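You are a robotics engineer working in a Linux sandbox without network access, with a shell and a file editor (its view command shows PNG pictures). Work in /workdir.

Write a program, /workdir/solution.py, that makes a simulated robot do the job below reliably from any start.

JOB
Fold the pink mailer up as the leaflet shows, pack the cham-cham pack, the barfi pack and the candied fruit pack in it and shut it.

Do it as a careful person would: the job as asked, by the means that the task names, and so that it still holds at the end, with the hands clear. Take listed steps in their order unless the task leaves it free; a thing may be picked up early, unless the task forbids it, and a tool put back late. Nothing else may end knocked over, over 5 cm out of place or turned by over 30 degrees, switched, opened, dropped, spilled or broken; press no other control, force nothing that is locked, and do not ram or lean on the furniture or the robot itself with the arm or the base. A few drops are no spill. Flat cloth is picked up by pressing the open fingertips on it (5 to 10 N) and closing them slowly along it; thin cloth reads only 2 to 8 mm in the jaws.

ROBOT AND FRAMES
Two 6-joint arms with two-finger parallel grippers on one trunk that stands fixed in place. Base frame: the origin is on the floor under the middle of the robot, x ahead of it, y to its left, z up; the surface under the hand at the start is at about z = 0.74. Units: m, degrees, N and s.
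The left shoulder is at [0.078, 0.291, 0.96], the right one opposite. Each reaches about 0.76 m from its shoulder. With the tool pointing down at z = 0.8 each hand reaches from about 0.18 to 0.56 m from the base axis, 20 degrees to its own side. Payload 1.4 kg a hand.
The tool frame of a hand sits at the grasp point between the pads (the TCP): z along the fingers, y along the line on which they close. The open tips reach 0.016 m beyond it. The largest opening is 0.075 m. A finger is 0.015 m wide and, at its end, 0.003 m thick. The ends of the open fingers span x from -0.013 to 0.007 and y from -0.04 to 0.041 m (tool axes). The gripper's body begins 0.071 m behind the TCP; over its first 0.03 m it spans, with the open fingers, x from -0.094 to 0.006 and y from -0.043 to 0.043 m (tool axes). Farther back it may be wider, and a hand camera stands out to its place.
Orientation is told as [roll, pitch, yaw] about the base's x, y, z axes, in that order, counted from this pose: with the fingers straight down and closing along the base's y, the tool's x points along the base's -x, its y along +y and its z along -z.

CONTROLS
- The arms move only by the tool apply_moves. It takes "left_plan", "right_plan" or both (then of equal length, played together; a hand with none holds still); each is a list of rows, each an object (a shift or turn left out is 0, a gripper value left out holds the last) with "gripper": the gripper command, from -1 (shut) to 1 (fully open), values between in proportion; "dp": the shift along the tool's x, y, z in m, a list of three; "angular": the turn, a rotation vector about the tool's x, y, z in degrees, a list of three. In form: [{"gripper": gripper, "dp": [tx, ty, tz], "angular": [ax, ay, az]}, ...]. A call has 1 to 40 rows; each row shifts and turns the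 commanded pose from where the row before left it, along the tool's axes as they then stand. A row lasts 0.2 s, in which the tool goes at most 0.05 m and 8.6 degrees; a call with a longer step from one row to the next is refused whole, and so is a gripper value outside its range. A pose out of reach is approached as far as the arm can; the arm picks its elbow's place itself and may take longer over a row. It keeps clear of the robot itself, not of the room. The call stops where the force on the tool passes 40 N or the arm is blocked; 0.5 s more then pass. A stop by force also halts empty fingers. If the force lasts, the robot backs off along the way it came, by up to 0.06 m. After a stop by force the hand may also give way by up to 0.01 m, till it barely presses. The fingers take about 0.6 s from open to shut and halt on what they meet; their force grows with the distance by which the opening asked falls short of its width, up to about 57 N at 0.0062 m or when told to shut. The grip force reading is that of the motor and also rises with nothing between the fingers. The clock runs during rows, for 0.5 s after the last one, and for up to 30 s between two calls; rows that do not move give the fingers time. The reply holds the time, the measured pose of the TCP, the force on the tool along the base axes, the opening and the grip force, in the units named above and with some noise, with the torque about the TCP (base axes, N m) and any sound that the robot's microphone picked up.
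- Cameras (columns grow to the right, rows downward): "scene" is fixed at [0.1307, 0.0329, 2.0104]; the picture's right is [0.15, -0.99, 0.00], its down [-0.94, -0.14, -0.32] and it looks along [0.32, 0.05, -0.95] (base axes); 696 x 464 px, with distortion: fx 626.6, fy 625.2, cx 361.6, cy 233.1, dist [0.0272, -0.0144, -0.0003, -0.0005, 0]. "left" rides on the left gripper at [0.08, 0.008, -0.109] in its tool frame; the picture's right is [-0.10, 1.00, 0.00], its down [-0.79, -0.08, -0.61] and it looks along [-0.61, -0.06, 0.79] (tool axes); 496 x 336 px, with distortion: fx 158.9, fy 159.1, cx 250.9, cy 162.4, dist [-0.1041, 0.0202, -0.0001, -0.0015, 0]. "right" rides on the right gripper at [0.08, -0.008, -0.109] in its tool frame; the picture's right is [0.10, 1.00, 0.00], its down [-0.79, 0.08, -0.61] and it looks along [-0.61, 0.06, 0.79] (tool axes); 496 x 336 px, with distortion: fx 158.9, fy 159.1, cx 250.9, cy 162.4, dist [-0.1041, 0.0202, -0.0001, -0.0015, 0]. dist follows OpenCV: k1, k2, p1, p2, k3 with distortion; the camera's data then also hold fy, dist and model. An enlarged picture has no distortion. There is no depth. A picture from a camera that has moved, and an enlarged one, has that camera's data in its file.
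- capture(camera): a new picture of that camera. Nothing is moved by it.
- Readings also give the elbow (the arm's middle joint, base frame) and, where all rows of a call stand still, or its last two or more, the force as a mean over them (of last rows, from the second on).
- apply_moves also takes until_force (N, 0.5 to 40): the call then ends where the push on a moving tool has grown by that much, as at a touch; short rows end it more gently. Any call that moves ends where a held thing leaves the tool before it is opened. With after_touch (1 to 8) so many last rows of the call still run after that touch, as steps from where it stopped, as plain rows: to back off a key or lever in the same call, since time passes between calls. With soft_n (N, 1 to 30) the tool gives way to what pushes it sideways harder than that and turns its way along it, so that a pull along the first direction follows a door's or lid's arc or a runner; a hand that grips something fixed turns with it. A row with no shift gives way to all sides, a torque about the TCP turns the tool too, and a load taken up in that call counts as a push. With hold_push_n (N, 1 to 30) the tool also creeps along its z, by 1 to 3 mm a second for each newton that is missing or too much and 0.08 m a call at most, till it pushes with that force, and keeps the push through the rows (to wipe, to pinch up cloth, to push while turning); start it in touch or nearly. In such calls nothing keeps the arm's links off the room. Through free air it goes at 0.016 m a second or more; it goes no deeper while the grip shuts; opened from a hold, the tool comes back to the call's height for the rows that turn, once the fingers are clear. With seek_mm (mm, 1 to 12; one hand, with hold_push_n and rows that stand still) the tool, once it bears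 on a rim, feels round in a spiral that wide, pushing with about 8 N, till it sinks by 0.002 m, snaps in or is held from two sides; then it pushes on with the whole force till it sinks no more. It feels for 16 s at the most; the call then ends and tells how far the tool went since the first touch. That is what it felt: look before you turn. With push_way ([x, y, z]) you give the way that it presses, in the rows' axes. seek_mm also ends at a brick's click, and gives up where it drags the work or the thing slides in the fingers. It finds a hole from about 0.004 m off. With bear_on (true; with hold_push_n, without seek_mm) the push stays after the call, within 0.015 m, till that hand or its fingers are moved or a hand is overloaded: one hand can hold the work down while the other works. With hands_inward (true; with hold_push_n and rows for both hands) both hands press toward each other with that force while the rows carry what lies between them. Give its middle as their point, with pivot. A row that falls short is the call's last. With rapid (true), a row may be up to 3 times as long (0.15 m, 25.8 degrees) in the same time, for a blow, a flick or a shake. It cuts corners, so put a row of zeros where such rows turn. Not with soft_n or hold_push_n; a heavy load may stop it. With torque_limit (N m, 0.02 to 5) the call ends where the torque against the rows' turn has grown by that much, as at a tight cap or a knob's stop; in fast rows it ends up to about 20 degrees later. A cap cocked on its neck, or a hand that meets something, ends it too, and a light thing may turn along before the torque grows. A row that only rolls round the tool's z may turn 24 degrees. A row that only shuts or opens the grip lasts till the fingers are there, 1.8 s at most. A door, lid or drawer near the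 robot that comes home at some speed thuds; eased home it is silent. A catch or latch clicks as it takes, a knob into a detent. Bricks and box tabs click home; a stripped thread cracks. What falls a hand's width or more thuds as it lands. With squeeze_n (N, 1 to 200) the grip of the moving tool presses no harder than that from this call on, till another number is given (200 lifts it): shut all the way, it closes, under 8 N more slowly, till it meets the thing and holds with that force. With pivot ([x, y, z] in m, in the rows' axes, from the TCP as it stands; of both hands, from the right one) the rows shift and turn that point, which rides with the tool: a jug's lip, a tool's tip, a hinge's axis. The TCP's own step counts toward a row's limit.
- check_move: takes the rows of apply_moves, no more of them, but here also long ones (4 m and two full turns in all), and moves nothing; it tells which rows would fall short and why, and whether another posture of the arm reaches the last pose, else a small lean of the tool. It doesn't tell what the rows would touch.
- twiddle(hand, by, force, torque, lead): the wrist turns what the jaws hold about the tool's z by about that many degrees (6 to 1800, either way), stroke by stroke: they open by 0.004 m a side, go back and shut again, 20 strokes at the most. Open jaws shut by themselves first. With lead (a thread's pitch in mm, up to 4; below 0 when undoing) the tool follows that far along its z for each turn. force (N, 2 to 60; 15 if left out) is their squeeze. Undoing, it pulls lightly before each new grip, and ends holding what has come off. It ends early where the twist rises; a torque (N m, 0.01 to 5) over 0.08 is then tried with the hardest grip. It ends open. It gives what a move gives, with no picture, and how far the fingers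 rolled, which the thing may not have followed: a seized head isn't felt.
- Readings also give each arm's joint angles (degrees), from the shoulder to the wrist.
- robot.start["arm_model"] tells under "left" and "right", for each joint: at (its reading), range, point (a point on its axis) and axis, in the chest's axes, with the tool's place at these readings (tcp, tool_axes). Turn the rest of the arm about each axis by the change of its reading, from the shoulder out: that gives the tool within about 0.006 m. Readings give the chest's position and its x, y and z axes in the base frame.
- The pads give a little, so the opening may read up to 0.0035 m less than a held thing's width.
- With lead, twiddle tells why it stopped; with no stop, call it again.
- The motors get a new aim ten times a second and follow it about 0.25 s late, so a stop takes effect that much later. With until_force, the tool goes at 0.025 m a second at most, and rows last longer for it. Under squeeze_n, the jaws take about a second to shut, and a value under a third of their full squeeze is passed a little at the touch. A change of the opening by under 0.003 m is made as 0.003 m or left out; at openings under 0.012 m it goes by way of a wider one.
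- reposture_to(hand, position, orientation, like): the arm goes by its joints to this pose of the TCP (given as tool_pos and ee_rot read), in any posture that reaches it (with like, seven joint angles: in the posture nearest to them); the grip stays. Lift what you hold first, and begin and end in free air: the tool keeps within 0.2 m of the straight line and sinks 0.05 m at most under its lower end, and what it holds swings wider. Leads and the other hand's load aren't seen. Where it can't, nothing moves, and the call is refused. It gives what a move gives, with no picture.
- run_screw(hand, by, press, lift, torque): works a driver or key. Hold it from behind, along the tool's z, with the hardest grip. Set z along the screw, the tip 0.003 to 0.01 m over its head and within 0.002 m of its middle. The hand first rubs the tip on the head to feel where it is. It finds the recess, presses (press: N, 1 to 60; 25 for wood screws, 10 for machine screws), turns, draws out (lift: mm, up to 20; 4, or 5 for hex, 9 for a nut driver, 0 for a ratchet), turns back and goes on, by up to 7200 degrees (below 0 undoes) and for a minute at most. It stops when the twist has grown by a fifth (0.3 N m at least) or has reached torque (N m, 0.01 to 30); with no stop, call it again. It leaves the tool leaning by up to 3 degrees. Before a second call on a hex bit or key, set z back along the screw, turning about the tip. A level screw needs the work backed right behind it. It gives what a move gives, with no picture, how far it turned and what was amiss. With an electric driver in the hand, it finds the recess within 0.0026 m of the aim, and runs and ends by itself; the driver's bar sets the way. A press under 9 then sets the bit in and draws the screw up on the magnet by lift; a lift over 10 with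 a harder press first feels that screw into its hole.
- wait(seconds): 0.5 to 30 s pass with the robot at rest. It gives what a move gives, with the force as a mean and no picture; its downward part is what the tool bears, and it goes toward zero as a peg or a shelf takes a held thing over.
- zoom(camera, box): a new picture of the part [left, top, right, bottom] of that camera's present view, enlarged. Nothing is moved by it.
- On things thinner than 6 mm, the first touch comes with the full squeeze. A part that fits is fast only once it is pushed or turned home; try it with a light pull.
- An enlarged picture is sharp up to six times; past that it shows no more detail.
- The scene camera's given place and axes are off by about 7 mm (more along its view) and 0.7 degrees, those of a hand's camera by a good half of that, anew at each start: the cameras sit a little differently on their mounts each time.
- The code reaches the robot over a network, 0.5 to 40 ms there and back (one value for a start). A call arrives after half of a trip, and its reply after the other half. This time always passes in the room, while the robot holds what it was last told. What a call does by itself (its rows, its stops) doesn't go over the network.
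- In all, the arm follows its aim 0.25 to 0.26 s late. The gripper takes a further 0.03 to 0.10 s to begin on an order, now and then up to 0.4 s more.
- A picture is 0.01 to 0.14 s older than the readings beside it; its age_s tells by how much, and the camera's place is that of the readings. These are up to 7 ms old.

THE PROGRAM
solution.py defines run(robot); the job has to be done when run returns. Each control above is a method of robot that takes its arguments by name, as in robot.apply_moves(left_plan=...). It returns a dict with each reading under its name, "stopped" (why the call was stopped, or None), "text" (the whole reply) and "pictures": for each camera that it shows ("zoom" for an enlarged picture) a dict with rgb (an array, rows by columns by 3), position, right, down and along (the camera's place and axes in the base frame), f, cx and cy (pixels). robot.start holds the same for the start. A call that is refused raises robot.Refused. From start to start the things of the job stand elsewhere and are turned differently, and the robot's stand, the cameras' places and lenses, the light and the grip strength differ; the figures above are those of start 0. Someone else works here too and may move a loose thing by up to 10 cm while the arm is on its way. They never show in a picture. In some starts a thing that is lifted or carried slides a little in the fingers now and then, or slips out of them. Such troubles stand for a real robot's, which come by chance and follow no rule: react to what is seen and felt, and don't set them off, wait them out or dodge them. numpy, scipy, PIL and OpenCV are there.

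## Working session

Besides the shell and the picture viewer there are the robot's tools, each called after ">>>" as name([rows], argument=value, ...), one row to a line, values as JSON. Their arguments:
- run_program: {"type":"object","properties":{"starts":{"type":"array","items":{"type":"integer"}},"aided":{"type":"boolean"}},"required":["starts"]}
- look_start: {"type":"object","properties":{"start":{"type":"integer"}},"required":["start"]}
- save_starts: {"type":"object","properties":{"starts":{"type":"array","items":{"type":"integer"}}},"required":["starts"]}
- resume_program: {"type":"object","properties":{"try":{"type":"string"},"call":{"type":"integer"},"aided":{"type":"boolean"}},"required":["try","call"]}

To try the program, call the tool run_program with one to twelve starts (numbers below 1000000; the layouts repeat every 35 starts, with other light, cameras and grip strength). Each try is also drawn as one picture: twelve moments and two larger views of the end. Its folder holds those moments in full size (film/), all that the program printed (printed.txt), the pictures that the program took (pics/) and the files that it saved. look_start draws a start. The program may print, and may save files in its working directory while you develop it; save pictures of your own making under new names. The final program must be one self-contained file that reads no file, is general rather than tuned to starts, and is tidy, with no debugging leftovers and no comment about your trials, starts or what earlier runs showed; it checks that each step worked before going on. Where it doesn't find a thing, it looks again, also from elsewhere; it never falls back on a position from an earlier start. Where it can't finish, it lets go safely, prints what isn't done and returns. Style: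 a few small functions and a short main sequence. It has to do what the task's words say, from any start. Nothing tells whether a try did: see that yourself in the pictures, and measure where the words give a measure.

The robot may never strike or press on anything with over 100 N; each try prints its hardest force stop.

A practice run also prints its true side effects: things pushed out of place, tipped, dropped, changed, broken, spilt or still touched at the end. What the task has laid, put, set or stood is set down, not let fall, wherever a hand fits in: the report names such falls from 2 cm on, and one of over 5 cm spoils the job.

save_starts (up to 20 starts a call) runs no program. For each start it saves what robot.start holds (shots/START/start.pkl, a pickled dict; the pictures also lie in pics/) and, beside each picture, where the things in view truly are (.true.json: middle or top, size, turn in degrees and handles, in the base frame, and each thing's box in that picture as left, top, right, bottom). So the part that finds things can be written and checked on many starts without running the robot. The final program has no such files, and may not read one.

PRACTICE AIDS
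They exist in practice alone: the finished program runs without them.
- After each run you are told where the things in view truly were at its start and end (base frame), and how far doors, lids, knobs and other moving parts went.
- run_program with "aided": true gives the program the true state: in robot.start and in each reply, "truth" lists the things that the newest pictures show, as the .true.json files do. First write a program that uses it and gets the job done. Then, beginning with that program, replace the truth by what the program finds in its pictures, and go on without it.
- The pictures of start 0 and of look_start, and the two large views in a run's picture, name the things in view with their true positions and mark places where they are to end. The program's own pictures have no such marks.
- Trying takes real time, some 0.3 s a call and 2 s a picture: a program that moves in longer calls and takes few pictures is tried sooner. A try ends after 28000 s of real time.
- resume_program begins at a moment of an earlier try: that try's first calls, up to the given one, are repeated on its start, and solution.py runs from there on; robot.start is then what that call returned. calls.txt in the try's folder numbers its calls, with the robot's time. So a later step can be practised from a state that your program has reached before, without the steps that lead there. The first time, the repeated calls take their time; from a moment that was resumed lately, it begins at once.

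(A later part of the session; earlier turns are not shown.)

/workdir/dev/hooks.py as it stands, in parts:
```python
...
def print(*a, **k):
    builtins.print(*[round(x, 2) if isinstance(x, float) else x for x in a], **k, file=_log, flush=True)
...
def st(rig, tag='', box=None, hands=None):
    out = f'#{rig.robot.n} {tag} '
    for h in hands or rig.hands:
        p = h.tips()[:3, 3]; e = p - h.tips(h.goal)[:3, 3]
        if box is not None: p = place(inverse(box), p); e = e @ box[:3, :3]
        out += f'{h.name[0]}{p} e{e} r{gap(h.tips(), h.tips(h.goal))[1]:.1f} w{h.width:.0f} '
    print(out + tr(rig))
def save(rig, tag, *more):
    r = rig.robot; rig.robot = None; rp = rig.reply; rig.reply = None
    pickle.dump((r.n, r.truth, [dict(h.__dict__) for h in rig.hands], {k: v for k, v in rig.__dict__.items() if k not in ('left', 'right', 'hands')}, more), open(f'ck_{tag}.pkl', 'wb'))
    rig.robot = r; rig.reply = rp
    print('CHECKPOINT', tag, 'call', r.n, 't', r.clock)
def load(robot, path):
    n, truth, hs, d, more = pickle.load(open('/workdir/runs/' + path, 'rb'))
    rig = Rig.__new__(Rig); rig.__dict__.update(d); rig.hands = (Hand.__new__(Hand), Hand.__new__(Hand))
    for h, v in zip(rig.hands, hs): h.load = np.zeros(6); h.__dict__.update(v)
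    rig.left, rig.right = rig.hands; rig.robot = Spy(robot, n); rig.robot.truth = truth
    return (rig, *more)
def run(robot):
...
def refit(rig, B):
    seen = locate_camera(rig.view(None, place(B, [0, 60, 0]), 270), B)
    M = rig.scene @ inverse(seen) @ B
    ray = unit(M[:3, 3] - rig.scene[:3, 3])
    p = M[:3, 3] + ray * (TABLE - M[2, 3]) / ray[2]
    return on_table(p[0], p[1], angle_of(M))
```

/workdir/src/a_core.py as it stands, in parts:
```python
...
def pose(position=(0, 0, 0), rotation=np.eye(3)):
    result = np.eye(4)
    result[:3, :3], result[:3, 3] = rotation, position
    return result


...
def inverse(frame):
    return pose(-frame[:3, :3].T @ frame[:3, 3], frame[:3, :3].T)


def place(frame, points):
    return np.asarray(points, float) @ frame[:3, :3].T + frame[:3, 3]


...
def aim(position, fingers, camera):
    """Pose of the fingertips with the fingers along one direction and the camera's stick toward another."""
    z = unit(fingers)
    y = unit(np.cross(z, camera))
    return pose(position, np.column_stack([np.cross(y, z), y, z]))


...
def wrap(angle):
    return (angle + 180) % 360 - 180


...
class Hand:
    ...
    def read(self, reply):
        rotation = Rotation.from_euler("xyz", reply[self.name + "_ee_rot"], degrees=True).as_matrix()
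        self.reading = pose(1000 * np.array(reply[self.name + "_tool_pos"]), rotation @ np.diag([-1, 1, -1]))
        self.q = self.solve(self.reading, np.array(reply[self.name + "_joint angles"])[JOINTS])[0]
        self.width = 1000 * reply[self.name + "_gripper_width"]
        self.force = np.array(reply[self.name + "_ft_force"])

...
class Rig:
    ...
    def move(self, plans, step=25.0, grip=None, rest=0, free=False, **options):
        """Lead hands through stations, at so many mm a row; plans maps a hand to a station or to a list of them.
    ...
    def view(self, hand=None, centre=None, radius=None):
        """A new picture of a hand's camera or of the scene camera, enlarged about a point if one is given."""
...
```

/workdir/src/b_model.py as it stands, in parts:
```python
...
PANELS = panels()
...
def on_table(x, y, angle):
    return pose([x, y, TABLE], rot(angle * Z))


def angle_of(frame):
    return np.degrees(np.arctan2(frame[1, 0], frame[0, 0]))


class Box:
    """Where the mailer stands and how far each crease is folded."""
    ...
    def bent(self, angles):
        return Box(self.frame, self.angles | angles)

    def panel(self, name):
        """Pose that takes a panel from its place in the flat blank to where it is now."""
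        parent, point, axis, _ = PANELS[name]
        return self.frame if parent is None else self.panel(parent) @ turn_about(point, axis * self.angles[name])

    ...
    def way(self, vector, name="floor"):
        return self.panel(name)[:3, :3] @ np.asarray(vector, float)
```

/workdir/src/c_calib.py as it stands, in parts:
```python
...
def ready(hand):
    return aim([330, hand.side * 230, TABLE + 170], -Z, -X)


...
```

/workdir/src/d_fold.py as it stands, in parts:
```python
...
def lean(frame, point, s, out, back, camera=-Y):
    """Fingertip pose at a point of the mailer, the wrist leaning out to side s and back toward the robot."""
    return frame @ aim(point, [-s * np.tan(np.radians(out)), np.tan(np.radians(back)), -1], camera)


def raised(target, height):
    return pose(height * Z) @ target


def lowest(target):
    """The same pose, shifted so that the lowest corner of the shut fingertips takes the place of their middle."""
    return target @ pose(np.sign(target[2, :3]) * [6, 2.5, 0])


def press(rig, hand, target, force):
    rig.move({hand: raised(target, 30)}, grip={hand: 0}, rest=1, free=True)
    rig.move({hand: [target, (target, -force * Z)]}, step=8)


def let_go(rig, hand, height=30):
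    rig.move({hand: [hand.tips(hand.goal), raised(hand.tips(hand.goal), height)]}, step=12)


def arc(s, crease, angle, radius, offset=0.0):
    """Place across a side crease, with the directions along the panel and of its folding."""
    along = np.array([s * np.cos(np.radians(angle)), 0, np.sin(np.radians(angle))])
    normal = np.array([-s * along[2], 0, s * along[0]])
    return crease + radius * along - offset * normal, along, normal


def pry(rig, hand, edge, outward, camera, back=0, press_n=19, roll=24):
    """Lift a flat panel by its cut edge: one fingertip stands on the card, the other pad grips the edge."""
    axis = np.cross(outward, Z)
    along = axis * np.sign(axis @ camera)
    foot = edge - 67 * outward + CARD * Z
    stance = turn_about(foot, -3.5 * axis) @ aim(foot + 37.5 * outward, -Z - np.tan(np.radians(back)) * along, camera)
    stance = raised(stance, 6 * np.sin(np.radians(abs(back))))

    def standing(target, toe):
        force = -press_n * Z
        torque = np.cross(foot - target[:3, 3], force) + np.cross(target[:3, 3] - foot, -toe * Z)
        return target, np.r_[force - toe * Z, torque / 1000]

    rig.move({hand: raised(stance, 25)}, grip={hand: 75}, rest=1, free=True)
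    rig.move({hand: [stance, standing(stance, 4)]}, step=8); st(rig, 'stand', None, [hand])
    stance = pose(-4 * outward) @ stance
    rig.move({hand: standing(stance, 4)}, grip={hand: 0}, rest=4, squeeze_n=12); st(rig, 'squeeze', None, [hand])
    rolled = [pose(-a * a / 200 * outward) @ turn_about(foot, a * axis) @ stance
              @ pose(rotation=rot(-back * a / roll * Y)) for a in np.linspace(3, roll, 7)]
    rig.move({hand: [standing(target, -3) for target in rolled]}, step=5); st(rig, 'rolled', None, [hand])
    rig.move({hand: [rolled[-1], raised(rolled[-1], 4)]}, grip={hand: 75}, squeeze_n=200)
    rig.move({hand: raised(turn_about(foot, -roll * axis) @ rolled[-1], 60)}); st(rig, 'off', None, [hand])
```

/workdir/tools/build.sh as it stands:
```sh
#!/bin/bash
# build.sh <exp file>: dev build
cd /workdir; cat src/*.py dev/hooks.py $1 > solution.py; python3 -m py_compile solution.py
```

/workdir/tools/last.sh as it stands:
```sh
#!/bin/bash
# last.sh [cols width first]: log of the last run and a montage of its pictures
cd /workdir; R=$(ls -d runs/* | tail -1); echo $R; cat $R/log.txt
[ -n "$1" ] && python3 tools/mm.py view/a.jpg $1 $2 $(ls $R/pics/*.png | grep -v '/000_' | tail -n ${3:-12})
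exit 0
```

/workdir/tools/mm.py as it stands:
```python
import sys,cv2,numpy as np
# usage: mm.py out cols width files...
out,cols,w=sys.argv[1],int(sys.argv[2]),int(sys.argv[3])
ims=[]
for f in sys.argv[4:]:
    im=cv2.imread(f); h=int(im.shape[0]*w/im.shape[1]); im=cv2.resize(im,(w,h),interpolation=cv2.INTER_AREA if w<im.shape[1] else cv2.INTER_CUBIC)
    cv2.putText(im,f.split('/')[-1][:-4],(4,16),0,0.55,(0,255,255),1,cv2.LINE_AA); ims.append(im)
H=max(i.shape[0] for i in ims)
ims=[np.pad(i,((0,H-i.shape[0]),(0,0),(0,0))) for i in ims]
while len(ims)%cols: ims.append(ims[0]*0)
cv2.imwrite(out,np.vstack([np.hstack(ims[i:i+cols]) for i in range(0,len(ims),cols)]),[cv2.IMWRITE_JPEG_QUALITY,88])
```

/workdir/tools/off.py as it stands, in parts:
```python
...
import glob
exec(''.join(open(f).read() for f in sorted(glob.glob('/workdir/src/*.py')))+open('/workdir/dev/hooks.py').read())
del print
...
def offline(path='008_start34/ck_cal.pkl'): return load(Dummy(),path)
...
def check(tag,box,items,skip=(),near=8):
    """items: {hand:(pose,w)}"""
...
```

```bash
cd /workdir; tools/last.sh 2 800 2
```

```text
runs/028_start34
#72 grip r[ 76.5 161.8   8. ] e[ 0.5 -0.2 -1. ] r0.3 w2 [354 -4 742 y-89 t0] lw97 rw90
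#73 slid r[ 73.1 161.7   8.3] e[-2.9 -0.3 -0.7] r0.3 w2 [396 5 742 y-89 t0] lw97 rw90
#75 hold l[-57.7 -32.1   2.3] e[-3.8 -7.5 -4.1] r1.7 w0 r[ 73.4 162.    8.3] e[-2.6 -0.  -0.7] r0.3 w2 [396 5 741 y-89 t0] rw90
#76 15 20 r[ 73.3 155.6  40.8] e[-2.7  1.3 -0.8] r0.4 w2 [396 5 742 y-89 t0] B14 L6 rw90
#77 30 35 r[ 73.7 141.1  65.7] e[-2.3  0.6 -1.1] r0.6 w2 [396 4 742 y-90 t1] B27 F1 L7 rw90
#78 45 30 r[ 78.1 133.   76. ] e[ 2.1 -1.2  0.7] r1.3 w2 [393 2 746 y-92 t5] B30 F5 lo1 L-6 rw90
#79 60 30 r[ 85.4 121.7  82.5] e[ 9.4 -0.5 -2. ] r3.1 w2 [388 0 748 y-94 t8] B31 F8 lo2 L-8 rw90
#80 80 30 r[ 92.6 108.2  87.8] e[16.6  4.9 -3.5] r5.2 w2 [384 -2 749 y-97 t8] B34 F8 lo2 L-12 rw90
#81 100 30 r[98.5 93.8 90.8] e[22.5 10.7 -0.5] r7.3 w2 [378 -4 749 y-100 t6] B41 F6 lfe2 lo3 L-15 rw88
#82 120 30 r[103.5  80.5  88.3] e[27.5 16.3  3.9] r9.0 w2 [373 -6 747 y-104 t4] B49 F1 lfe3 lo4 L-15 rw85
#83 135 30 r[107.   74.5  83.7] e[31.  22.3  8.5] r10.7 w2 [371 -6 744 y-105 t2] B50 F1 lfe1 lo2 L-15 rw87
#84 150 30 r[108.7  71.2  78.6] e[32.7 28.2 15.4] r12.1 w3 [370 -6 741 y-105 t0] B50 F1 lfe1 lo1 L-13 rw88
#86 held l[-53.  -42.1   2.8] e[  1.  -17.6  -3.7] r3.8 w0 r[108.7  71.2  78.6] e[32.7 28.2 15.4] r12.1 w3 [370 -6 741 y-105 t0] B50 F1 lfe1 lo1 L-13 rw88
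#87 back l[-54.4 -37.8   5.8] e[ -0.4 -13.2  -0.6] r2.8 w0 r[ 91.5 102.4  90.3] e[15.5  9.2 -1.9] r5.1 w2 [382 -2 749 y-98 t4] B45 F3 lfe3 lo3 L-15 rw87
#89 off l[-56.2 -38.    3. ] e[ -2.2 -13.4  -3.5] r2.9 w0 r[ 73.6  62.3 151.9] e[-2.4  2.   2.5] r0.5 w45 [382 1 741 y-97 t0] B20 F1 lfe1 L-2 rw88
#91 off l[-229.8  -58.2  168.1] e[ 0.2  1.8 -1.9] r0.4 w0 r[228.9 -58.7 170.2] e[-1.1  1.3  0.2] r0.3 w45 [384 -1 741 y-97 t0] lfe1
CHECKPOINT back call 92 t 169.8
real 64.14 cpu 0.9
```

View /workdir/view/a.jpg

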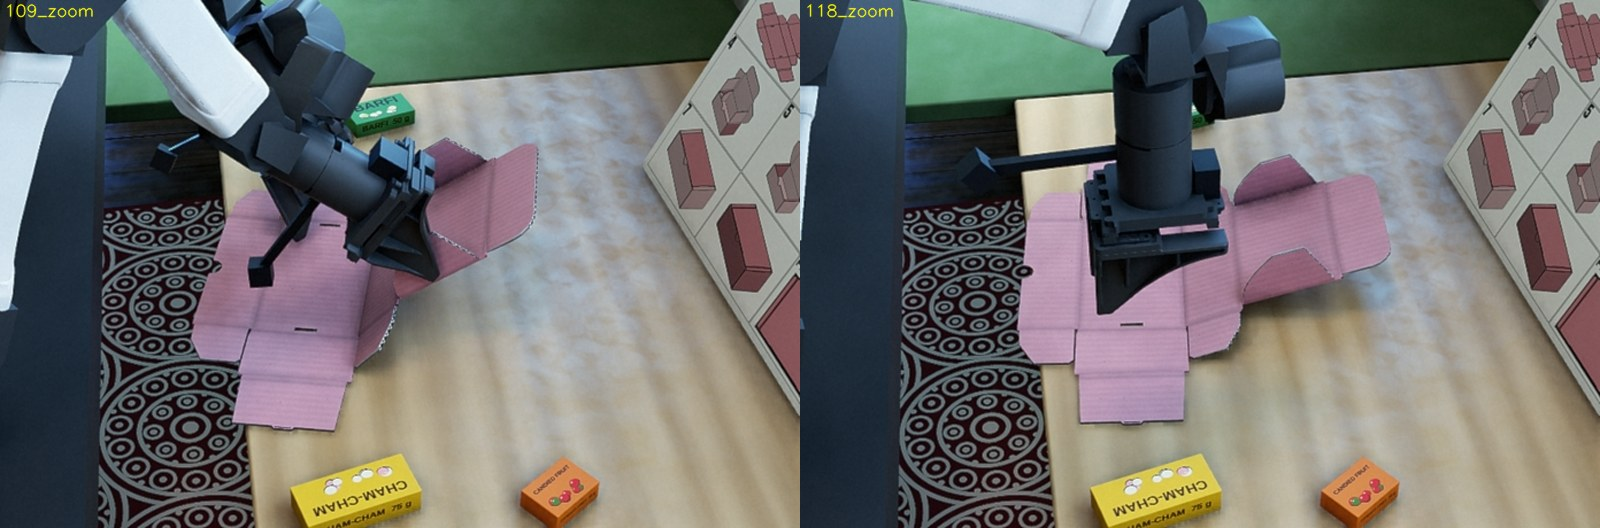

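```bash
cd /workdir
cat > /tmp/t.py <<'E'
exec(open('/workdir/tools/off.py').read())
rig,B=offline(); L,R=rig.hands
b=Box(on_table(400,0,-90)); F=b.frame
print('front wall')
H=lean(F,[-62,25,3],-1,28,0)
for a,back in((10,36),(45,25),(90,5),(120,0),(158,0)):
    bb=b.bent({'front':a}); check(f'{a}',bb,{R:(lean(bb.frame,place(inverse(F)@bb.panel('front'),[55,-51.5-46,-3]),1,25,back,X),0),L:(H,0)})
b=b.bent({'front':92})
print('back ear')
for s,h,o in((1,R,L),(-1,L,R)):
  H=lean(F,[-s*45,80,3],-s,15,5)
  for a in(10,90,160):
    p=arc(s,np.array([s*85,76,1.5]),a,37,3)[0]; p[2]=max(p[2],1)
    check(f'{s} {a}',b.bent({('back ear',s):a}),{h:(lean(F,p,s,np.clip(70-a*0.6,15,38),0),0),o:(H,0)})
  b=b.bent({('back ear',s):96})
print('front ear')
for s,h,o in((1,R,L),(-1,L,R)):
  H=lean(F,[-s*130,10,3],-s,15,0)
  for a in(0,15,50,90,130,160):
    bb=b.bent({('front ear',s):a,'front':90}); G=bb.panel(('front ear',s))@aim([s*121,-76,1.5],Y,-s*X)
    check(f'{s} {a}',bb,{h:(G,3),o:(H,0)},skip=[('front ear',s)])
  b=b.bent({('front ear',s):96})
print('back wall')
for al,psi in((0,0),(50,45),(28,-15),(90,45)):
    bb=b.bent({'back':al,('back ear',-1):90}); p=place(inverse(F)@bb.panel('back'),[-85,80,33]); A=lean(F,p,-1,0,psi)
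    check(f'{al}',bb,{L:(A,3)},skip=[('back ear',-1)])
print('side')
for o,t,i,out,w in((0,0,0,38,0),(45,5,5,38,0),(90,8,8,15,0),(90,50,8,10,0),(90,90,0,0,50),(90,90,45,0,50),(90,90,90,0,10)):
    b2=bb.bent({('outer',1):o,('top',1):t,('inner',1):i}); p=place(inverse(F)@b2.panel(('inner',1)),[196,-8,-3]); p[2]=max(p[2],1); p[0]+=w/2
    check(f'{o} {t} {i}',b2,{R:(lean(F,p,1,out,33),w),L:(A,3)},skip=[('back ear',-1)])
E
python3 /tmp/t.py
```

```text
front wall
10: r[60, 28, 148, -34, 107, -46] trunk x131 front:finger1 l[21, 51, 89, 28, 64, 20] hands carriage/camera 104
45: r[52, 18, 142, -14, 94, -48] front:finger0 l[21, 51, 89, 28, 64, 20] hands carriage/camera 98
90: r[39, 24, 120, 16, 74, -53] front:finger0 l[21, 51, 89, 28, 64, 20] hands carriage/body 93
120: r[35, 31, 109, 25, 70, -56] front:finger5 l[21, 51, 89, 28, 64, 20] hands carriage/body 78
158: r[33, 37, 105, 24, 69, -58] l[21, 51, 89, 28, 64, 20] hands carriage/body 67
back ear
1 10: r[9, 59, 77, 36, 53, 7] (back ear, 1):finger4 l[25, 61, 65, 42, 78, 24] hands carriage/body 160
1 90: r[20, 58, 63, 53, 75, 17] (back ear, 1):finger5 l[25, 61, 65, 42, 78, 24] hands carriage/body 100
1 160: r[24, 63, 57, 52, 76, 21] l[25, 61, 65, 42, 78, 24] hands body/body 57
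-1 10: l[8, 59, 77, 37, 52, 8] (back ear, -1):finger4 r[26, 61, 65, 42, 79, 23] (back ear, 1):finger2 hands carriage/body 160
-1 90: l[20, 58, 63, 53, 75, 18] (back ear, -1):finger5 r[26, 61, 65, 42, 79, 23] (back ear, 1):finger2 hands carriage/body 100
-1 160: l[24, 63, 57, 53, 76, 22] r[26, 61, 65, 42, 79, 23] (back ear, 1):finger2 hands body/body 57
front ear
1 0: r[26, 27, 120, 32, 90, 112] l[18, 46, 95, 34, 75, 15] hands camera/body 144
1 15: r[25, 30, 114, 34, 90, 96] l[18, 46, 95, 34, 75, 15] hands camera/body 146
1 50: r[26, 39, 100, 40, 90, 62] l[18, 46, 95, 34, 75, 15] hands camera/camera 171
1 90: r[31, 46, 86, 47, 90, 27] l[18, 46, 95, 34, 75, 15] hands wrist/wrist 130
1 130: r[38, 49, 81, 49, 90, -6] l[18, 46, 95, 34, 75, 15] hands wrist/wrist 75
1 160: r[43, 47, 85, 47, 90, -31] front:finger0 l[18, 46, 95, 34, 75, 15] hands wrist/wrist 61
-1 0: l[26, 27, 120, 32, 90, 113] r[18, 46, 95, 34, 76, 15] hands camera/body 144
-1 15: l[24, 31, 114, 35, 90, 97] r[18, 46, 95, 34, 76, 15] hands camera/body 146
-1 50: l[25, 39, 100, 41, 90, 63] r[18, 46, 95, 34, 76, 15] hands camera/camera 171
-1 90: l[31, 46, 86, 47, 90, 28] r[18, 46, 95, 34, 76, 15] hands wrist/wrist 151
-1 130: l[38, 49, 81, 49, 90, -5] r[18, 46, 95, 34, 76, 15] hands body/body 79
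-1 160: l[43, 47, 85, 47, 90, -30] front:finger0 r[18, 46, 95, 34, 76, 15] hands carriage/body 70
back wall
0: l[25, 68, 44, 68, 90, 22]
50: l[37, 30, 122, -11, 115, 25]
28: l[24, 82, 17, 88, 84, 21] MISS15
90: l[40, 29, 127, -15, 117, 28] (front ear, -1):finger2
side
0 0 0: r[-1, 33, 140, -26, 57, 15] (inner, 1):finger4 l[40, 29, 127, -15, 117, 28] (front ear, -1):finger2 hands carriage/body 246
45 5 5: r[6, 15, 138, -10, 60, 22] (inner, 1):finger0 l[40, 29, 127, -15, 117, 28] (front ear, -1):finger2 hands tip/body 202
90 8 8: r[33, 12, 124, 8, 96, 32] (inner, 1):finger4 l[40, 29, 127, -15, 117, 28] (front ear, -1):finger2 hands body/wrist 86
90 50 8: r[40, 19, 118, 10, 103, 35] l[40, 29, 127, -15, 117, 28] (front ear, -1):finger2 hands body/wrist 54
90 90 0: r[42, 25, 116, 13, 111, 33] l[40, 29, 127, -15, 117, 28] (front ear, -1):finger2 hands wrist/wrist 41
90 90 45: r[41, 28, 120, 5, 111, 32] l[40, 29, 127, -15, 117, 28] (front ear, -1):finger2 hands wrist/wrist 28
90 90 90: r[40, 30, 122, 0, 110, 31] front:finger4 (front ear, 1):finger1 (back ear, 1):finger3 (outer, 1):finger0 (top, 1):finger0 (inner, 1):finger3 l[40, 29, 127, -15, 117, 28] (front ear, -1):finger2 hands wrist/wrist 35
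```

```bash
cd /workdir; python3 - <<'E'
s=open('src/d_fold.py').read()
s=s[:s.index('def arc(')]+s[s.index('def pry('):]
s=s.replace("; st(rig, 'stand', None, [hand])","").replace("; st(rig, 'squeeze', None, [hand])","")
s=s.replace("press_n=19, roll=24","press_n=19, roll=24, squeeze=12").replace("squeeze_n=12","squeeze_n=squeeze")
s+='''

def push_over(rig, hand, box, name, spot, stance, angles, force):
    """Push a panel round its crease with the shut fingertips behind a spot of it; stance gives their pose."""
    path = []
    for angle in angles:
        bent = box.bent({name: angle})
        point = place(inverse(box.frame), bent.at([*spot, -1], name))
        path.append((stance(np.maximum(point, [-999, -999, 0.5]), angle), force * bent.way(Z, name)))
    rig.move({hand: path}, step=10)
'''
open('src/d_fold.py','w').write(s)
E
cat > dev/e20.py <<'E'
def exp(robot):
    rig,B=load(robot,'008_start34/ck_cal.pkl'); L,R=rig.hands
    G=on_table(380,0,-90)
    def at(F,h,u,v,z): return lowest(lean(F,[-h.side*u,v,z],-h.side,12,10))
    rig.move({h:at(B,h,112,119,30) for h in rig.hands},grip={L:0,R:0},step=30,rest=1,free=True)
    rig.move({h:[at(B,h,112,119,0),(at(B,h,102,116,0),B[:3,:3]@[2*h.side,0,-.5]),(at(B,h,94,113,0),B[:3,:3]@[2*h.side,0,-.5])] for h in rig.hands},step=8); st(rig,'caged',B)
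    rig.move({h:[(at(G,h,94,113,0),G[:3,:3]@[2*h.side,0,-.5])] for h in rig.hands},step=12,rest=2); st(rig,'slid',G)
    rig.move({h:[at(G,h,100,116,0),at(G,h,104,116,30),ready(h)] for h in rig.hands},step=20,free=True)
    B=refit(rig,G); print(B[:3,3],angle_of(B)); b=Box(B); W=b.way
    pry(rig,R,b.at([50,-109.3,0]),W(-Y),W(X),0,press_n=22,roll=36,squeeze=15)
    f=lambda p,a: lowest(lean(B,p,1,28,np.interp(a,[20,100],[20,0]),X))
    rig.move({R:f([52,-122,30],0)},grip={R:0},free=True)
    press(rig,L,lowest(lean(B,[-62,25,3],-1,25,0)),14)
    rig.move({R:f([52,-118,2],0)},step=10); st(rig,'before',B)
    for angles in ([12,25,40],[55,70,85],[100,115,130,145,155]):
        push_over(rig,R,b,'front',(52,-51.5-45),f,angles,3); st(rig,f'{angles[-1]}',B,[R])
    rig.robot.wait(seconds=8)
    push_over(rig,R,b,'front',(52,-51.5-45),f,[140,120,100,80,70],0); st(rig,'back',B)
    let_go(rig,R,50); let_go(rig,L,80); st(rig,'front done',B)
    rig.move({h:ready(h) for h in rig.hands},free=True)
    save(rig,'front',B)
    for s,h in((1,R),(-1,L)):
        pry(rig,h,b.at([s*133.5,76,0]),W(s*X),W(-Y),10)
        rig.move({h:ready(h)})
    for s,h,o in((1,R,L),(-1,L,R)):
        E=('back ear',s)
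        f=lambda p,a: lowest(lean(B,p,s,np.clip(70-a*0.6,15,38),5))
        H=lowest(lean(B,[-s*42,80,3],-s,15,5))
        rig.move({h:f([s*148,76,40],0),o:raised(H,70)},grip={L:0,R:0},step=30,free=True)
        press(rig,o,H,10)
        rig.move({h:[f([s*142,76,8],0),f([s*140,76,.5],0),(f([s*126,76,.5],0),W([-2*s,0,0]))]},step=8); st(rig,'under',B,[h])
        push_over(rig,h,b,E,(s*(85+37),76),f,[20,35,50,70,90,110,130,145,157],1.5); st(rig,'over',B)
        rig.robot.wait(seconds=8)
        push_over(rig,h,b,E,(s*(85+37),76),f,[140,120,100,80],0)
        let_go(rig,h,40); let_go(rig,o,70); st(rig,'done',B)
    rig.move({h:ready(h) for h in rig.hands},free=True)
    rig.view(R); rig.view(None,place(B,[0,60,0]),270)
    save(rig,'bears',B)
E
tools/build.sh dev/e20.py
```

```text
(no output)
```

>>> resume_program(try="008_start34", call=29, aided=true)

```text
start 34: the program ran to its end; ended at 177 s after 58 calls; force stops 0; side effects: none; picture: runs/029_start34/film.png
truly, at the start (base frame, m): pink mailer middle [0.412, -0.018, 0.741], turned -97.0 degrees; cham-cham pack middle [0.368, -0.308, 0.752], turned -166.0 degrees; pink mailer inside top [0.416, -0.018, 0.743], turned -97.0 degrees; barfi pack middle [0.47, 0.261, 0.75], turned 16.0 degrees; candied fruit pack middle [0.538, -0.327, 0.75], turned 36.0 degrees; pink mailer left front ear middle [0.347, 0.099, 0.741], turned to -0.0 degrees (shut 90.0, open 0.0); pink mailer front wall middle [0.333, -0.007, 0.741], turned to 0.0 degrees (shut 90.0, open 0.0); pink mailer left outer wall middle [0.427, 0.099, 0.741], turned to -0.0 degrees (shut 90.0, open 0.0); pink mailer left wall top middle [0.431, 0.131, 0.741], turned to -0.0 degrees (shut 90.0, open 0.0); pink mailer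 left inner wall middle [0.435, 0.162, 0.741], turned to -0.0 degrees (shut 90.0, open 0.0); pink mailer right front ear middle [0.321, -0.114, 0.741], turned to -0.0 degrees (shut 90.0, open 0.0); pink mailer left back ear middle [0.504, 0.079, 0.741], turned to 0.0 degrees (shut 90.0, open 0.0); pink mailer right inner wall middle [0.39, -0.197, 0.741], turned to -0.0 degrees (shut 90.0, open 0.0); pink mailer right wall top middle [0.394, -0.166, 0.741], turned to -0.0 degrees (shut 90.0, open 0.0); pink mailer right outer wall middle [0.398, -0.134, 0.741], turned to -0.0 degrees (shut 90.0, open 0.0); pink mailer back wall middle [0.492, -0.028, 0.741], turned to -0.0 degrees (shut 90.0, open 0.0)
truly, at the end (base frame, m): pink mailer middle [0.403, -0.02, 0.742], turned -87.0 degrees; cham-cham pack middle [0.368, -0.308, 0.752], turned -166.0 degrees; pink mailer inside top [0.407, -0.02, 0.743], turned -87.0 degrees; barfi pack middle [0.47, 0.261, 0.75], turned 16.0 degrees; candied fruit pack middle [0.538, -0.327, 0.75], turned 36.0 degrees; pink mailer right inner wall middle [0.414, -0.201, 0.742], turned to -0.0 degrees (shut 90.0, open 0.0); pink mailer right front ear middle [0.331, -0.132, 0.748], turned to 0.0 degrees (shut 90.0, open 0.0); pink mailer left inner wall middle [0.392, 0.161, 0.742], turned to -0.0 degrees (shut 90.0, open 0.0); pink mailer right wall top middle [0.412, -0.17, 0.742], turned to 0.6 degrees (shut 90.0, open 0.0); pink mailer left wall top middle [0.394, 0.129, 0.742], turned to -0.0 degrees (shut 90.0, open 0.0); pink mailer right outer wall middle [0.41, -0.138, 0.742], turned to 0.0 degrees (shut 90.0, open 0.0); pink mailer left front ear middle [0.318, 0.082, 0.748], turned to 0.0 degrees (shut 90.0, open 0.0);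 pink mailer left outer wall middle [0.396, 0.097, 0.742], turned to 0.0 degrees (shut 90.0, open 0.0); steel leg sleeve middle [0.372, -0.427, 0.773], turned -90.0 degrees; brass pillar sleeve middle [0.424, -0.427, 0.789], turned -90.0 degrees; pink mailer right back ear middle [0.488, -0.123, 0.742], turned to 1.3 degrees (shut 90.0, open 0.0)
truly, parts that move: pink mailer left front ear turns from 90 (shut) to 0 (open) degrees: -0 at the start, -0 to -0 on the way, 0 at the end; pink mailer front wall turns from 90 (shut) to 0 (open) degrees: 0 at the start, 0 to 12.7 on the way, 12.7 at the end; pink mailer left outer wall turns from 90 (shut) to 0 (open) degrees: -0 at the start, -0 to 0.1 on the way, 0 at the end; pink mailer left wall top turns from 90 (shut) to 0 (open) degrees: -0 at the start, -0 to -0 on the way, -0 at the end; pink mailer left inner wall turns from 90 (shut) to 0 (open) degrees: -0 at the start, -0 to -0 on the way, -0 at the end; pink mailer right front ear turns from 90 (shut) to 0 (open) degrees: -0 at the start, -0 to -0 on the way, 0 at the end; pink mailer left back ear turns from 90 (shut) to 0 (open) degrees: 0 at the start, 0 to 1.1 on the way, 0.6 at the end; pink mailer right inner wall turns from 90 (shut) to 0 (open) degrees: -0 at the start, -0 to -0 on the way, -0 at the end
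```

```bash
cd /workdir; tools/last.sh 2 800 2
```

```text
runs/029_start34
#31 caged l[-85.4 122.    8.3] e[6.3 3.1 6.8] r1.0 w0 r[ 85.4 121.4   6.2] e[-6.4  2.5  4.6] r1.0 w0 [411 -17 742 y-97 t0] 
#32 slid l[-80.3 120.9   5.6] e[11.5  2.   4. ] r2.0 w0 r[ 79.7 121.3   6.7] e[-12.1   2.4   5.2] r2.7 w0 [392 -20 742 y-90 t0] 
[384.5 -20.7 740. ] -90.3
#38 rolled r[313.9 -70.4 757.3] e[-6.1 -0.1 -3.5] r1.2 w48 [393 -20 742 y-90 t0] F10
#40 off r[313.  -69.3 805.8] e[-0.7  1.   1.3] r0.5 w75 [399 -19 742 y-90 t0] F10
#44 before l[-60.6  21.2   2.1] e[-0.9 -3.8 -2. ] r0.8 w0 r[  47.9 -118.9    4.8] e[ 1.2 -2.4 -0.6] r0.4 w0 [398 -19 741 y-90 t0] F10
#45 40 r[ 36.8 -73.9  44. ] e[-9.9 12.  12.2] r3.4 w0 [403 -21 741 y-87 t0] F13
#46 85 r[ 39.8 -30.9  59.2] e[-6.9 24.7 10.1] r5.6 w0 [403 -21 741 y-87 t0] F13
#47 155 r[50.1 -8.1 21.4] e[ 3.4  3.7 -4.2] r1.6 w0 [403 -21 741 y-87 t0] F13
#49 back l[-59.8  22.7   2. ] e[-0.1 -2.3 -2. ] r0.4 w0 r[ 47.4 -67.4  48.1] e[ 0.7 -0.3  2.1] r0.3 w0 [403 -21 741 y-87 t0] F13
#51 front done l[-57.7  23.5  86.8] e[ 2.  -1.5  2.7] r0.5 w0 r[ 45.9 -66.   98.2] e[-0.8  1.2  2.2] r0.5 w0 [403 -21 741 y-87 t0] F13
CHECKPOINT front call 52 t 91.3
#56 rolled r[ 456.7 -115.2  749.6] e[-3.3  0.5 -5.8] r1.1 w26 [403 -22 742 y-87 t0] F13
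#58 off r[ 460.1 -116.7  803.9] e[0.2 1.7 1. ] r0.4 w75 [404 -21 741 y-87 t0] F13
#63 rolled l[458.6  67.7 750.8] e[-2.3 -5.9 -4.6] r0.7 w37 [403 -18 742 y-87 t0] F13 lbe1
#65 off l[459.9  74.8 805.1] e[-1.1 -1.4  2.2] r0.3 w75 [403 -20 742 y-87 t0] F13 lbe1
#70 under r[127.2  81.7   4.1] e[ 2.9 -0.3  1.7] r0.4 w0 [403 -20 742 y-87 t0] lbe1
#71 over l[-38.9  83.3   3.2] e[ 0.8 -2.7 -0.9] r0.5 w0 r[49.2 80.2 15.5] e[-0.4 -1.8 -3.9] r0.4 w0 [403 -20 742 y-87 t0] lbe1 rbe1
#75 done l[-37.7  85.   73.8] e[ 2.  -1.  -0.3] r0.6 w0 r[92.1 83.  79.5] e[0.3 1.1 0.6] r0.3 w0 [403 -20 742 y-87 t0] lbe1 rbe1
#79 under l[-136.4   79.8    3. ] e[-12.1  -2.2   0.6] r1.9 w0 [403 -20 742 y-87 t0] lbe1 rbe1
#80 over l[-50.3  78.7  14.2] e[-0.7 -3.3 -5.2] r0.5 w0 r[40.3 82.3  3.4] e[ 0.6 -3.7 -0.7] r0.8 w0 [403 -20 742 y-87 t0] rbe1
#84 done l[-92.7  83.1  78.5] e[-1.   1.1 -0.4] r0.2 w0 r[39.4 85.6 73.9] e[-0.3 -0.4 -0.2] r0.3 w0 [403 -20 742 y-87 t0] rbe1
CHECKPOINT bears call 87 t 177.0
real 173.3 cpu 1.5
```

```bash
cd /workdir
cat >> dev/hooks.py <<'E'
NAMES = {'front wall': 'front', 'back wall': 'back', 'lid': 'lid', 'tuck flap': 'flap'}
for _s, _k in (('left', -1), ('right', 1)):
    for _n, _m in (('front ear', 'front ear'), ('back ear', 'back ear'), ('lid wing', 'wing'), ('outer wall', 'outer'), ('wall top', 'top'), ('inner wall', 'inner')):
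        NAMES[f'{_s} {_n}'] = (_m, _k)
def tbox(rig, shift=(-6.5, 0.5)):
    """true box in the calibrated frame of start 34"""
    t, f = rig.robot.truth, rig.robot.fresh
    m = t['pink mailer']; yaw = [m['yaw']]
    for n, off in (('back wall', 0), ('front wall', 180), ('right outer wall', -90), ('left outer wall', 90)):
        if n in f and 'pink mailer' in f: yaw.append(m['yaw'] + wrap(np.degrees(np.arctan2(f[n]['axis'][1], f[n]['axis'][0])) - off - m['yaw']))
    return Box(on_table(m['centre'][0]*1000 + shift[0], m['centre'][1]*1000 + shift[1], np.mean(yaw)), {NAMES[n]: v['now'] for n, v in t.items() if n in NAMES})
E
python3 - <<'E'
s=open('/workdir/src/d_fold.py').read()
s=s[:s.index('def push_over(')]
s+='''def by_pad(target, behind, opening):
    """The same pose, shifted so that the pad on the side `behind` takes the place of the fingertips' middle."""
    return target @ pose([6 * np.sign(target[2, 0]) * min(1, 6 * abs(target[2, 0])), -np.sign(target[:3, 1] @ behind) * opening / 2, 0])


def swing(box, name, spot, stance, angles, push=0.0, seat=0.0):
    """Stations for a fingertip behind a spot of a panel as that turns about its crease."""
    _, crease, axis, _ = PANELS[name]
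    path = []
    for angle in angles:
        bent = box.bent({name: angle})
        point = place(inverse(box.frame), bent.at([*spot, 0], name))
        force = push * Z - seat * np.clip((60 - angle) / 30, 0, 1) * np.cross(Z, axis)
        path.append((stance(np.maximum(point, [-999, -999, 1.5]), angle), bent.way(force, name)))
    return path
'''
open('/workdir/src/d_fold.py','w').write(s)
E
cat > dev/e20.py <<'E'
def exp(robot):
    rig,B=load(robot,'008_start34/ck_cal.pkl'); L,R=rig.hands
    G=on_table(385,0,-90)
    def at(F,h,u,v,z): return lowest(lean(F,[-h.side*u,v,z],-h.side,10,10))
    rig.move({h:at(B,h,110,118,30) for h in rig.hands},grip={L:0,R:0},step=30,rest=1,free=True)
    rig.move({h:[at(B,h,110,118,0),(at(B,h,110,118,0),-2.5*Z),(at(B,h,102,116,0),B[:3,:3]@[2*h.side,0,-2.5]),(at(B,h,94,113,0),B[:3,:3]@[2*h.side,0,-2.5])] for h in rig.hands},step=8); st(rig,'caged',B)
    rig.move({h:[(at(G,h,94,113,0),G[:3,:3]@[1*h.side,0,-2.5])] for h in rig.hands},step=12,rest=2); st(rig,'slid',G)
    rig.move({h:[at(G,h,100,116,0),at(G,h,104,116,30)] for h in rig.hands},step=20,free=True)
    b=tbox(rig); W=b.way
    rig.move({L:ready(L),R:ready(R)},free=True)
    pry(rig,R,b.at([50,-109.3,0]),W(-Y),W(X),0,press_n=22,roll=27,squeeze=14)
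    b=tbox(rig); W=b.way; B=b.frame
    f=lambda p,a: by_pad(lean(B,p,1,25,np.interp(a,[30,100],[20,0]),X),W(-Y),26)
    rig.move({R:f([52,-120,35],0)},grip={R:26},free=True)
    press(rig,L,lowest(lean(B,[-62,25,3],-1,25,0)),14)
    rig.move({R:[f([52,-118,1],0),(f([52,-105,1],0),W([0,4,-1]))]},step=8); st(rig,'before',B)
    for angles,r in (([10,20,30,40],52),([55,70,85],47),([100,115,130,145,155],45)):
        rig.move({R:swing(b,'front',(52,-51.5-r),f,angles,2.5,5)},step=8); st(rig,f'{angles[-1]}',B,[R])
    rig.robot.wait(seconds=8)
    rig.move({R:swing(b,'front',(52,-51.5-45),f,[140,120,100,80])},step=12); st(rig,'back',B)
    let_go(rig,R,40); let_go(rig,L,80); st(rig,'front done',B)
    b=tbox(rig)
    rig.move({h:ready(h) for h in rig.hands},free=True)
    save(rig,'front',b)
    for s,h in((1,R),(-1,L)):
        pry(rig,h,b.at([s*133.5,74,0]),b.way(s*X),b.way(-Y),10,roll=24); b=tbox(rig)
        rig.move({h:ready(h)})
    for s,h,o in((1,R,L),(-1,L,R)):
        E=('back ear',s); B=b.frame; W=b.way
        f=lambda p,a: by_pad(lean(B,p,s,np.clip(60-a*0.5,12,36),5),W(s*X),26)
        H=lowest(lean(B,[-s*45,80,3],-s,15,5))
        rig.move({h:f([s*145,74,40],0),o:raised(H,70)},grip={o:0,h:26},step=30,free=True)
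        press(rig,o,H,10)
        rig.move({h:[f([s*141,74,1.5],0),(f([s*127,74,1.5],0),W([-3*s,0,-1]))]},step=8); st(rig,'under',B,[h])
        rig.move({h:swing(b,E,(s*(85+39),74),f,[12,24,36,50,70,90,110,130,145,157],1.2,2)},step=10); st(rig,'over',B)
        rig.robot.wait(seconds=8)
        rig.move({h:swing(b,E,(s*(85+39),74),f,[140,120,100,82])},step=12)
        let_go(rig,h,40); let_go(rig,o,70); st(rig,'done',B); b=tbox(rig)
    rig.move({h:ready(h) for h in rig.hands},free=True)
    rig.view(R); rig.view(None,place(B,[0,60,0]),270)
    save(rig,'bears',b)
E
tools/build.sh dev/e20.py
```

```text
(no output)
```

>>> resume_program(try="008_start34", call=29, aided=true)

```text
start 34: the program ran to its end; ended at 91 s after 23 calls; force stops 0; side effects: none; picture: runs/030_start34/film.png
truly, at the start (base frame, m): pink mailer middle [0.412, -0.018, 0.741], turned -97.0 degrees; cham-cham pack middle [0.368, -0.308, 0.752], turned -166.0 degrees; pink mailer inside top [0.416, -0.018, 0.743], turned -97.0 degrees; barfi pack middle [0.47, 0.261, 0.75], turned 16.0 degrees; candied fruit pack middle [0.538, -0.327, 0.75], turned 36.0 degrees; pink mailer left front ear middle [0.347, 0.099, 0.741], turned to -0.0 degrees (shut 90.0, open 0.0); pink mailer front wall middle [0.333, -0.007, 0.741], turned to 0.0 degrees (shut 90.0, open 0.0); pink mailer left outer wall middle [0.427, 0.099, 0.741], turned to -0.0 degrees (shut 90.0, open 0.0); pink mailer left wall top middle [0.431, 0.131, 0.741], turned to -0.0 degrees (shut 90.0, open 0.0); pink mailer left inner wall middle [0.435, 0.162, 0.741], turned to -0.0 degrees (shut 90.0, open 0.0); pink mailer right front ear middle [0.321, -0.114, 0.741], turned to -0.0 degrees (shut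 90.0, open 0.0); pink mailer left back ear middle [0.504, 0.079, 0.741], turned to 0.0 degrees (shut 90.0, open 0.0); pink mailer right inner wall middle [0.39, -0.197, 0.741], turned to -0.0 degrees (shut 90.0, open 0.0); pink mailer right wall top middle [0.394, -0.166, 0.741], turned to -0.0 degrees (shut 90.0, open 0.0); pink mailer right outer wall middle [0.398, -0.134, 0.741], turned to -0.0 degrees (shut 90.0, open 0.0); pink mailer back wall middle [0.492, -0.028, 0.741], turned to -0.0 degrees (shut 90.0, open 0.0)
truly, at the end (base frame, m): pink mailer middle [0.398, -0.012, 0.742], turned -91.0 degrees; cham-cham pack middle [0.368, -0.308, 0.752], turned -166.0 degrees; pink mailer inside top [0.402, -0.012, 0.743], turned -91.0 degrees; barfi pack middle [0.47, 0.261, 0.75], turned 16.0 degrees; candied fruit pack middle [0.538, -0.327, 0.75], turned 36.0 degrees; pink mailer right inner wall middle [0.395, -0.194, 0.742], turned to -0.0 degrees (shut 90.0, open 0.0); pink mailer right wall top middle [0.396, -0.162, 0.742], turned to 0.0 degrees (shut 90.0, open 0.0); pink mailer left inner wall middle [0.4, 0.169, 0.742], turned to 0.0 degrees (shut 90.0, open 0.0); pink mailer right front ear middle [0.317, -0.119, 0.742], turned to 0.0 degrees (shut 90.0, open 0.0); pink mailer left wall top middle [0.4, 0.138, 0.742], turned to 0.0 degrees (shut 90.0, open 0.0); pink mailer right outer wall middle [0.396, -0.13, 0.742], turned to 0.0 degrees (shut 90.0, open 0.0); pink mailer left front ear middle [0.32, 0.096, 0.742], turned to 0.0 degrees (shut 90.0, open 0.0); pink mailer left outer wall middle [0.399, 0.105, 0.742], turned to 0.1 degrees (shut 90.0, open 0.0); pink mailer right back ear middle [0.475, -0.121, 0.742], turned to 0.0 degrees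 (shut 90.0, open 0.0); steel leg sleeve middle [0.372, -0.427, 0.773], turned -90.0 degrees; brass pillar sleeve middle [0.424, -0.427, 0.789], turned -90.0 degrees
truly, parts that move: pink mailer left front ear turns from 90 (shut) to 0 (open) degrees: -0 at the start, -0 to -0 on the way, 0 at the end; pink mailer front wall turns from 90 (shut) to 0 (open) degrees: 0 at the start, 0 to 0.1 on the way, 0.1 at the end; pink mailer left outer wall turns from 90 (shut) to 0 (open) degrees: -0 at the start, -0 to 0.1 on the way, 0.1 at the end; pink mailer left wall top turns from 90 (shut) to 0 (open) degrees: -0 at the start, -0 to -0 on the way, 0 at the end; pink mailer left inner wall turns from 90 (shut) to 0 (open) degrees: -0 at the start, -0 to -0 on the way, 0 at the end; pink mailer right front ear turns from 90 (shut) to 0 (open) degrees: -0 at the start, -0 to -0 on the way, 0 at the end; pink mailer left back ear turns from 90 (shut) to 0 (open) degrees: 0 at the start, 0 to 0 on the way, 0 at the end; pink mailer right inner wall turns from 90 (shut) to 0 (open) degrees: -0 at the start, -0 to -0 on the way, -0 at the end
```

```bash
cd /workdir; tools/last.sh 2 800 2
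```

```text
runs/030_start34
#31 caged l[-97.4 121.    5.7] e[-5.7  2.1  4.3] r0.9 w0 r[ 99.8 120.5   3.4] e[8.  1.6 1.9] r1.6 w0 [412 -16 742 y-97 t0] 
#32 slid l[-82.8 124.6   4.8] e[8.9 5.7 3.3] r1.7 w0 r[ 85.2 122.3   6. ] e[-6.5  3.4  4.5] r1.6 w0 [399 -12 742 y-91 t0] 
#38 rolled r[325.2 -58.5 752.6] e[ 4.1  1.7 -3.6] r1.1 w44 [397 -12 741 y-91 t0] 
#40 off r[319.4 -59.3 803. ] e[1.3 0.8 0.6] r0.4 w75 [398 -12 742 y-91 t0] 
#44 before l[-60.7  23.    1.9] e[-1.  -2.  -2.2] r0.8 w0 r[ 48.1 -99.4   6.6] e[ 1.5 -5.8 -1.1] r1.6 w27 [398 -12 741 y-91 t0] 
#45 40 r[ 38.8 -55.4  55. ] e[-7.7 25.2 15.1] r6.2 w26 [398 -12 741 y-91 t0] 
#46 85 r[ 41.4 -24.   59.1] e[-5.2 20.3  7.4] r4.7 w26 [398 -12 741 y-91 t0] 
#47 155 r[49.1  6.3 19.8] e[ 2.6  4.7 -4.6] r1.3 w26 [398 -12 741 y-91 t0] 
#49 back l[-60.6  23.    1.9] e[-0.9 -2.  -2.2] r0.8 w0 r[ 47.5 -48.   49.4] e[0.9 0.1 0.1] r0.2 w26 [398 -12 741 y-91 t0] 
#51 front done l[-57.7  24.9  86.1] e[ 2.1 -0.1  2.1] r0.5 w0 r[ 45.7 -47.   90.1] e[-0.8  1.1  0.8] r0.4 w26 [398 -12 742 y-91 t0] 
Traceback (most recent call last):
  File "solution.py", line 659, in run
    try: exp(robot)
         ~~~^^^^^^^
  File "solution.py", line 710, in exp
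    save(rig,'front',b)
    ~~~~^^^^^^^^^^^^^^^
  File "solution.py", line 648, in save
    pickle.dump((r.n, r.truth, [dict(h.__dict__) for h in rig.hands], {k: v for k, v in rig.__dict__.items() if k not in ('left', 'right', 'hands')}, more), open(f'ck_{tag}.pkl', 'wb'))
    ~~~~~~~~~~~^^^^^^^^^^^^^^^^^^^^^^^^^^^^^^^^^^^^^^^^^^^^^^^^^^^^^^^^^^^^^^^^^^^^^^^^^^^^^^^^^^^^^^^^^^^^^^^^^^^^^^^^^^^^^^^^^^^^^^^^^^^^^^^^^^^^^^^^^^^^^^^^^^^^^^^^^^^^^^^^^^^^^^^^^^
_pickle.PicklingError: Can't pickle <class '<run_path>.Box'>: import of module '<run_path>' failed

real 74.68 cpu 0.99
```

```bash
cd /workdir; python3 - <<'E'
s=open('/workdir/dev/hooks.py').read()
s=s.replace("    r = rig.robot; rig.robot = None;","    more = [('box', m.frame, m.angles) if isinstance(m, Box) else m for m in more]\n    r = rig.robot; rig.robot = None;")
s=s.replace("    return (rig, *more)","    return (rig, *[Box(m[1], m[2]) if isinstance(m, tuple) else m for m in more])")
open('/workdir/dev/hooks.py','w').write(s)
s=open('/workdir/dev/e20.py').read()
s=s.replace("G=on_table(385,0,-90)","G=on_table(425,0,-90)").replace("B[:3,:3]@[2*h.side,0,-2.5]","-3*Z").replace("G[:3,:3]@[1*h.side,0,-2.5]","-3*Z").replace("np.interp(a,[30,100],[20,0])","np.interp(a,[30,100],[28,5])").replace("[-62,25,3],-1,25,0","[-62,25,3],-1,25,8")
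s=s.replace("""    b=tbox(rig)
    rig.move({h:ready(h) for h in rig.hands},free=True)
    save(rig,'front',b)
""","""    b=tbox(rig); save(rig,'front',b)
    g=lambda F,z: lean(F,[35,-51.5,z],1,10,0,X)
    rig.move({R:g(b.frame,80),L:ready(L)},grip={R:45},free=True); rig.move({R:g(b.frame,35)},step=12); rig.move({R:g(b.frame,35)},grip={R:0},rest=3)
    G=on_table(375,0,-90)
    rig.move({R:g(G,35)},step=10,rest=1); rig.move({R:g(G,35)},grip={R:45},rest=2); rig.move({R:g(G,85)},free=True); st(rig,'carried',G)
    b=tbox(rig)
""")
open('/workdir/dev/e20.py','w').write(s)
E
tools/build.sh dev/e20.py
```

```text
(no output)
```

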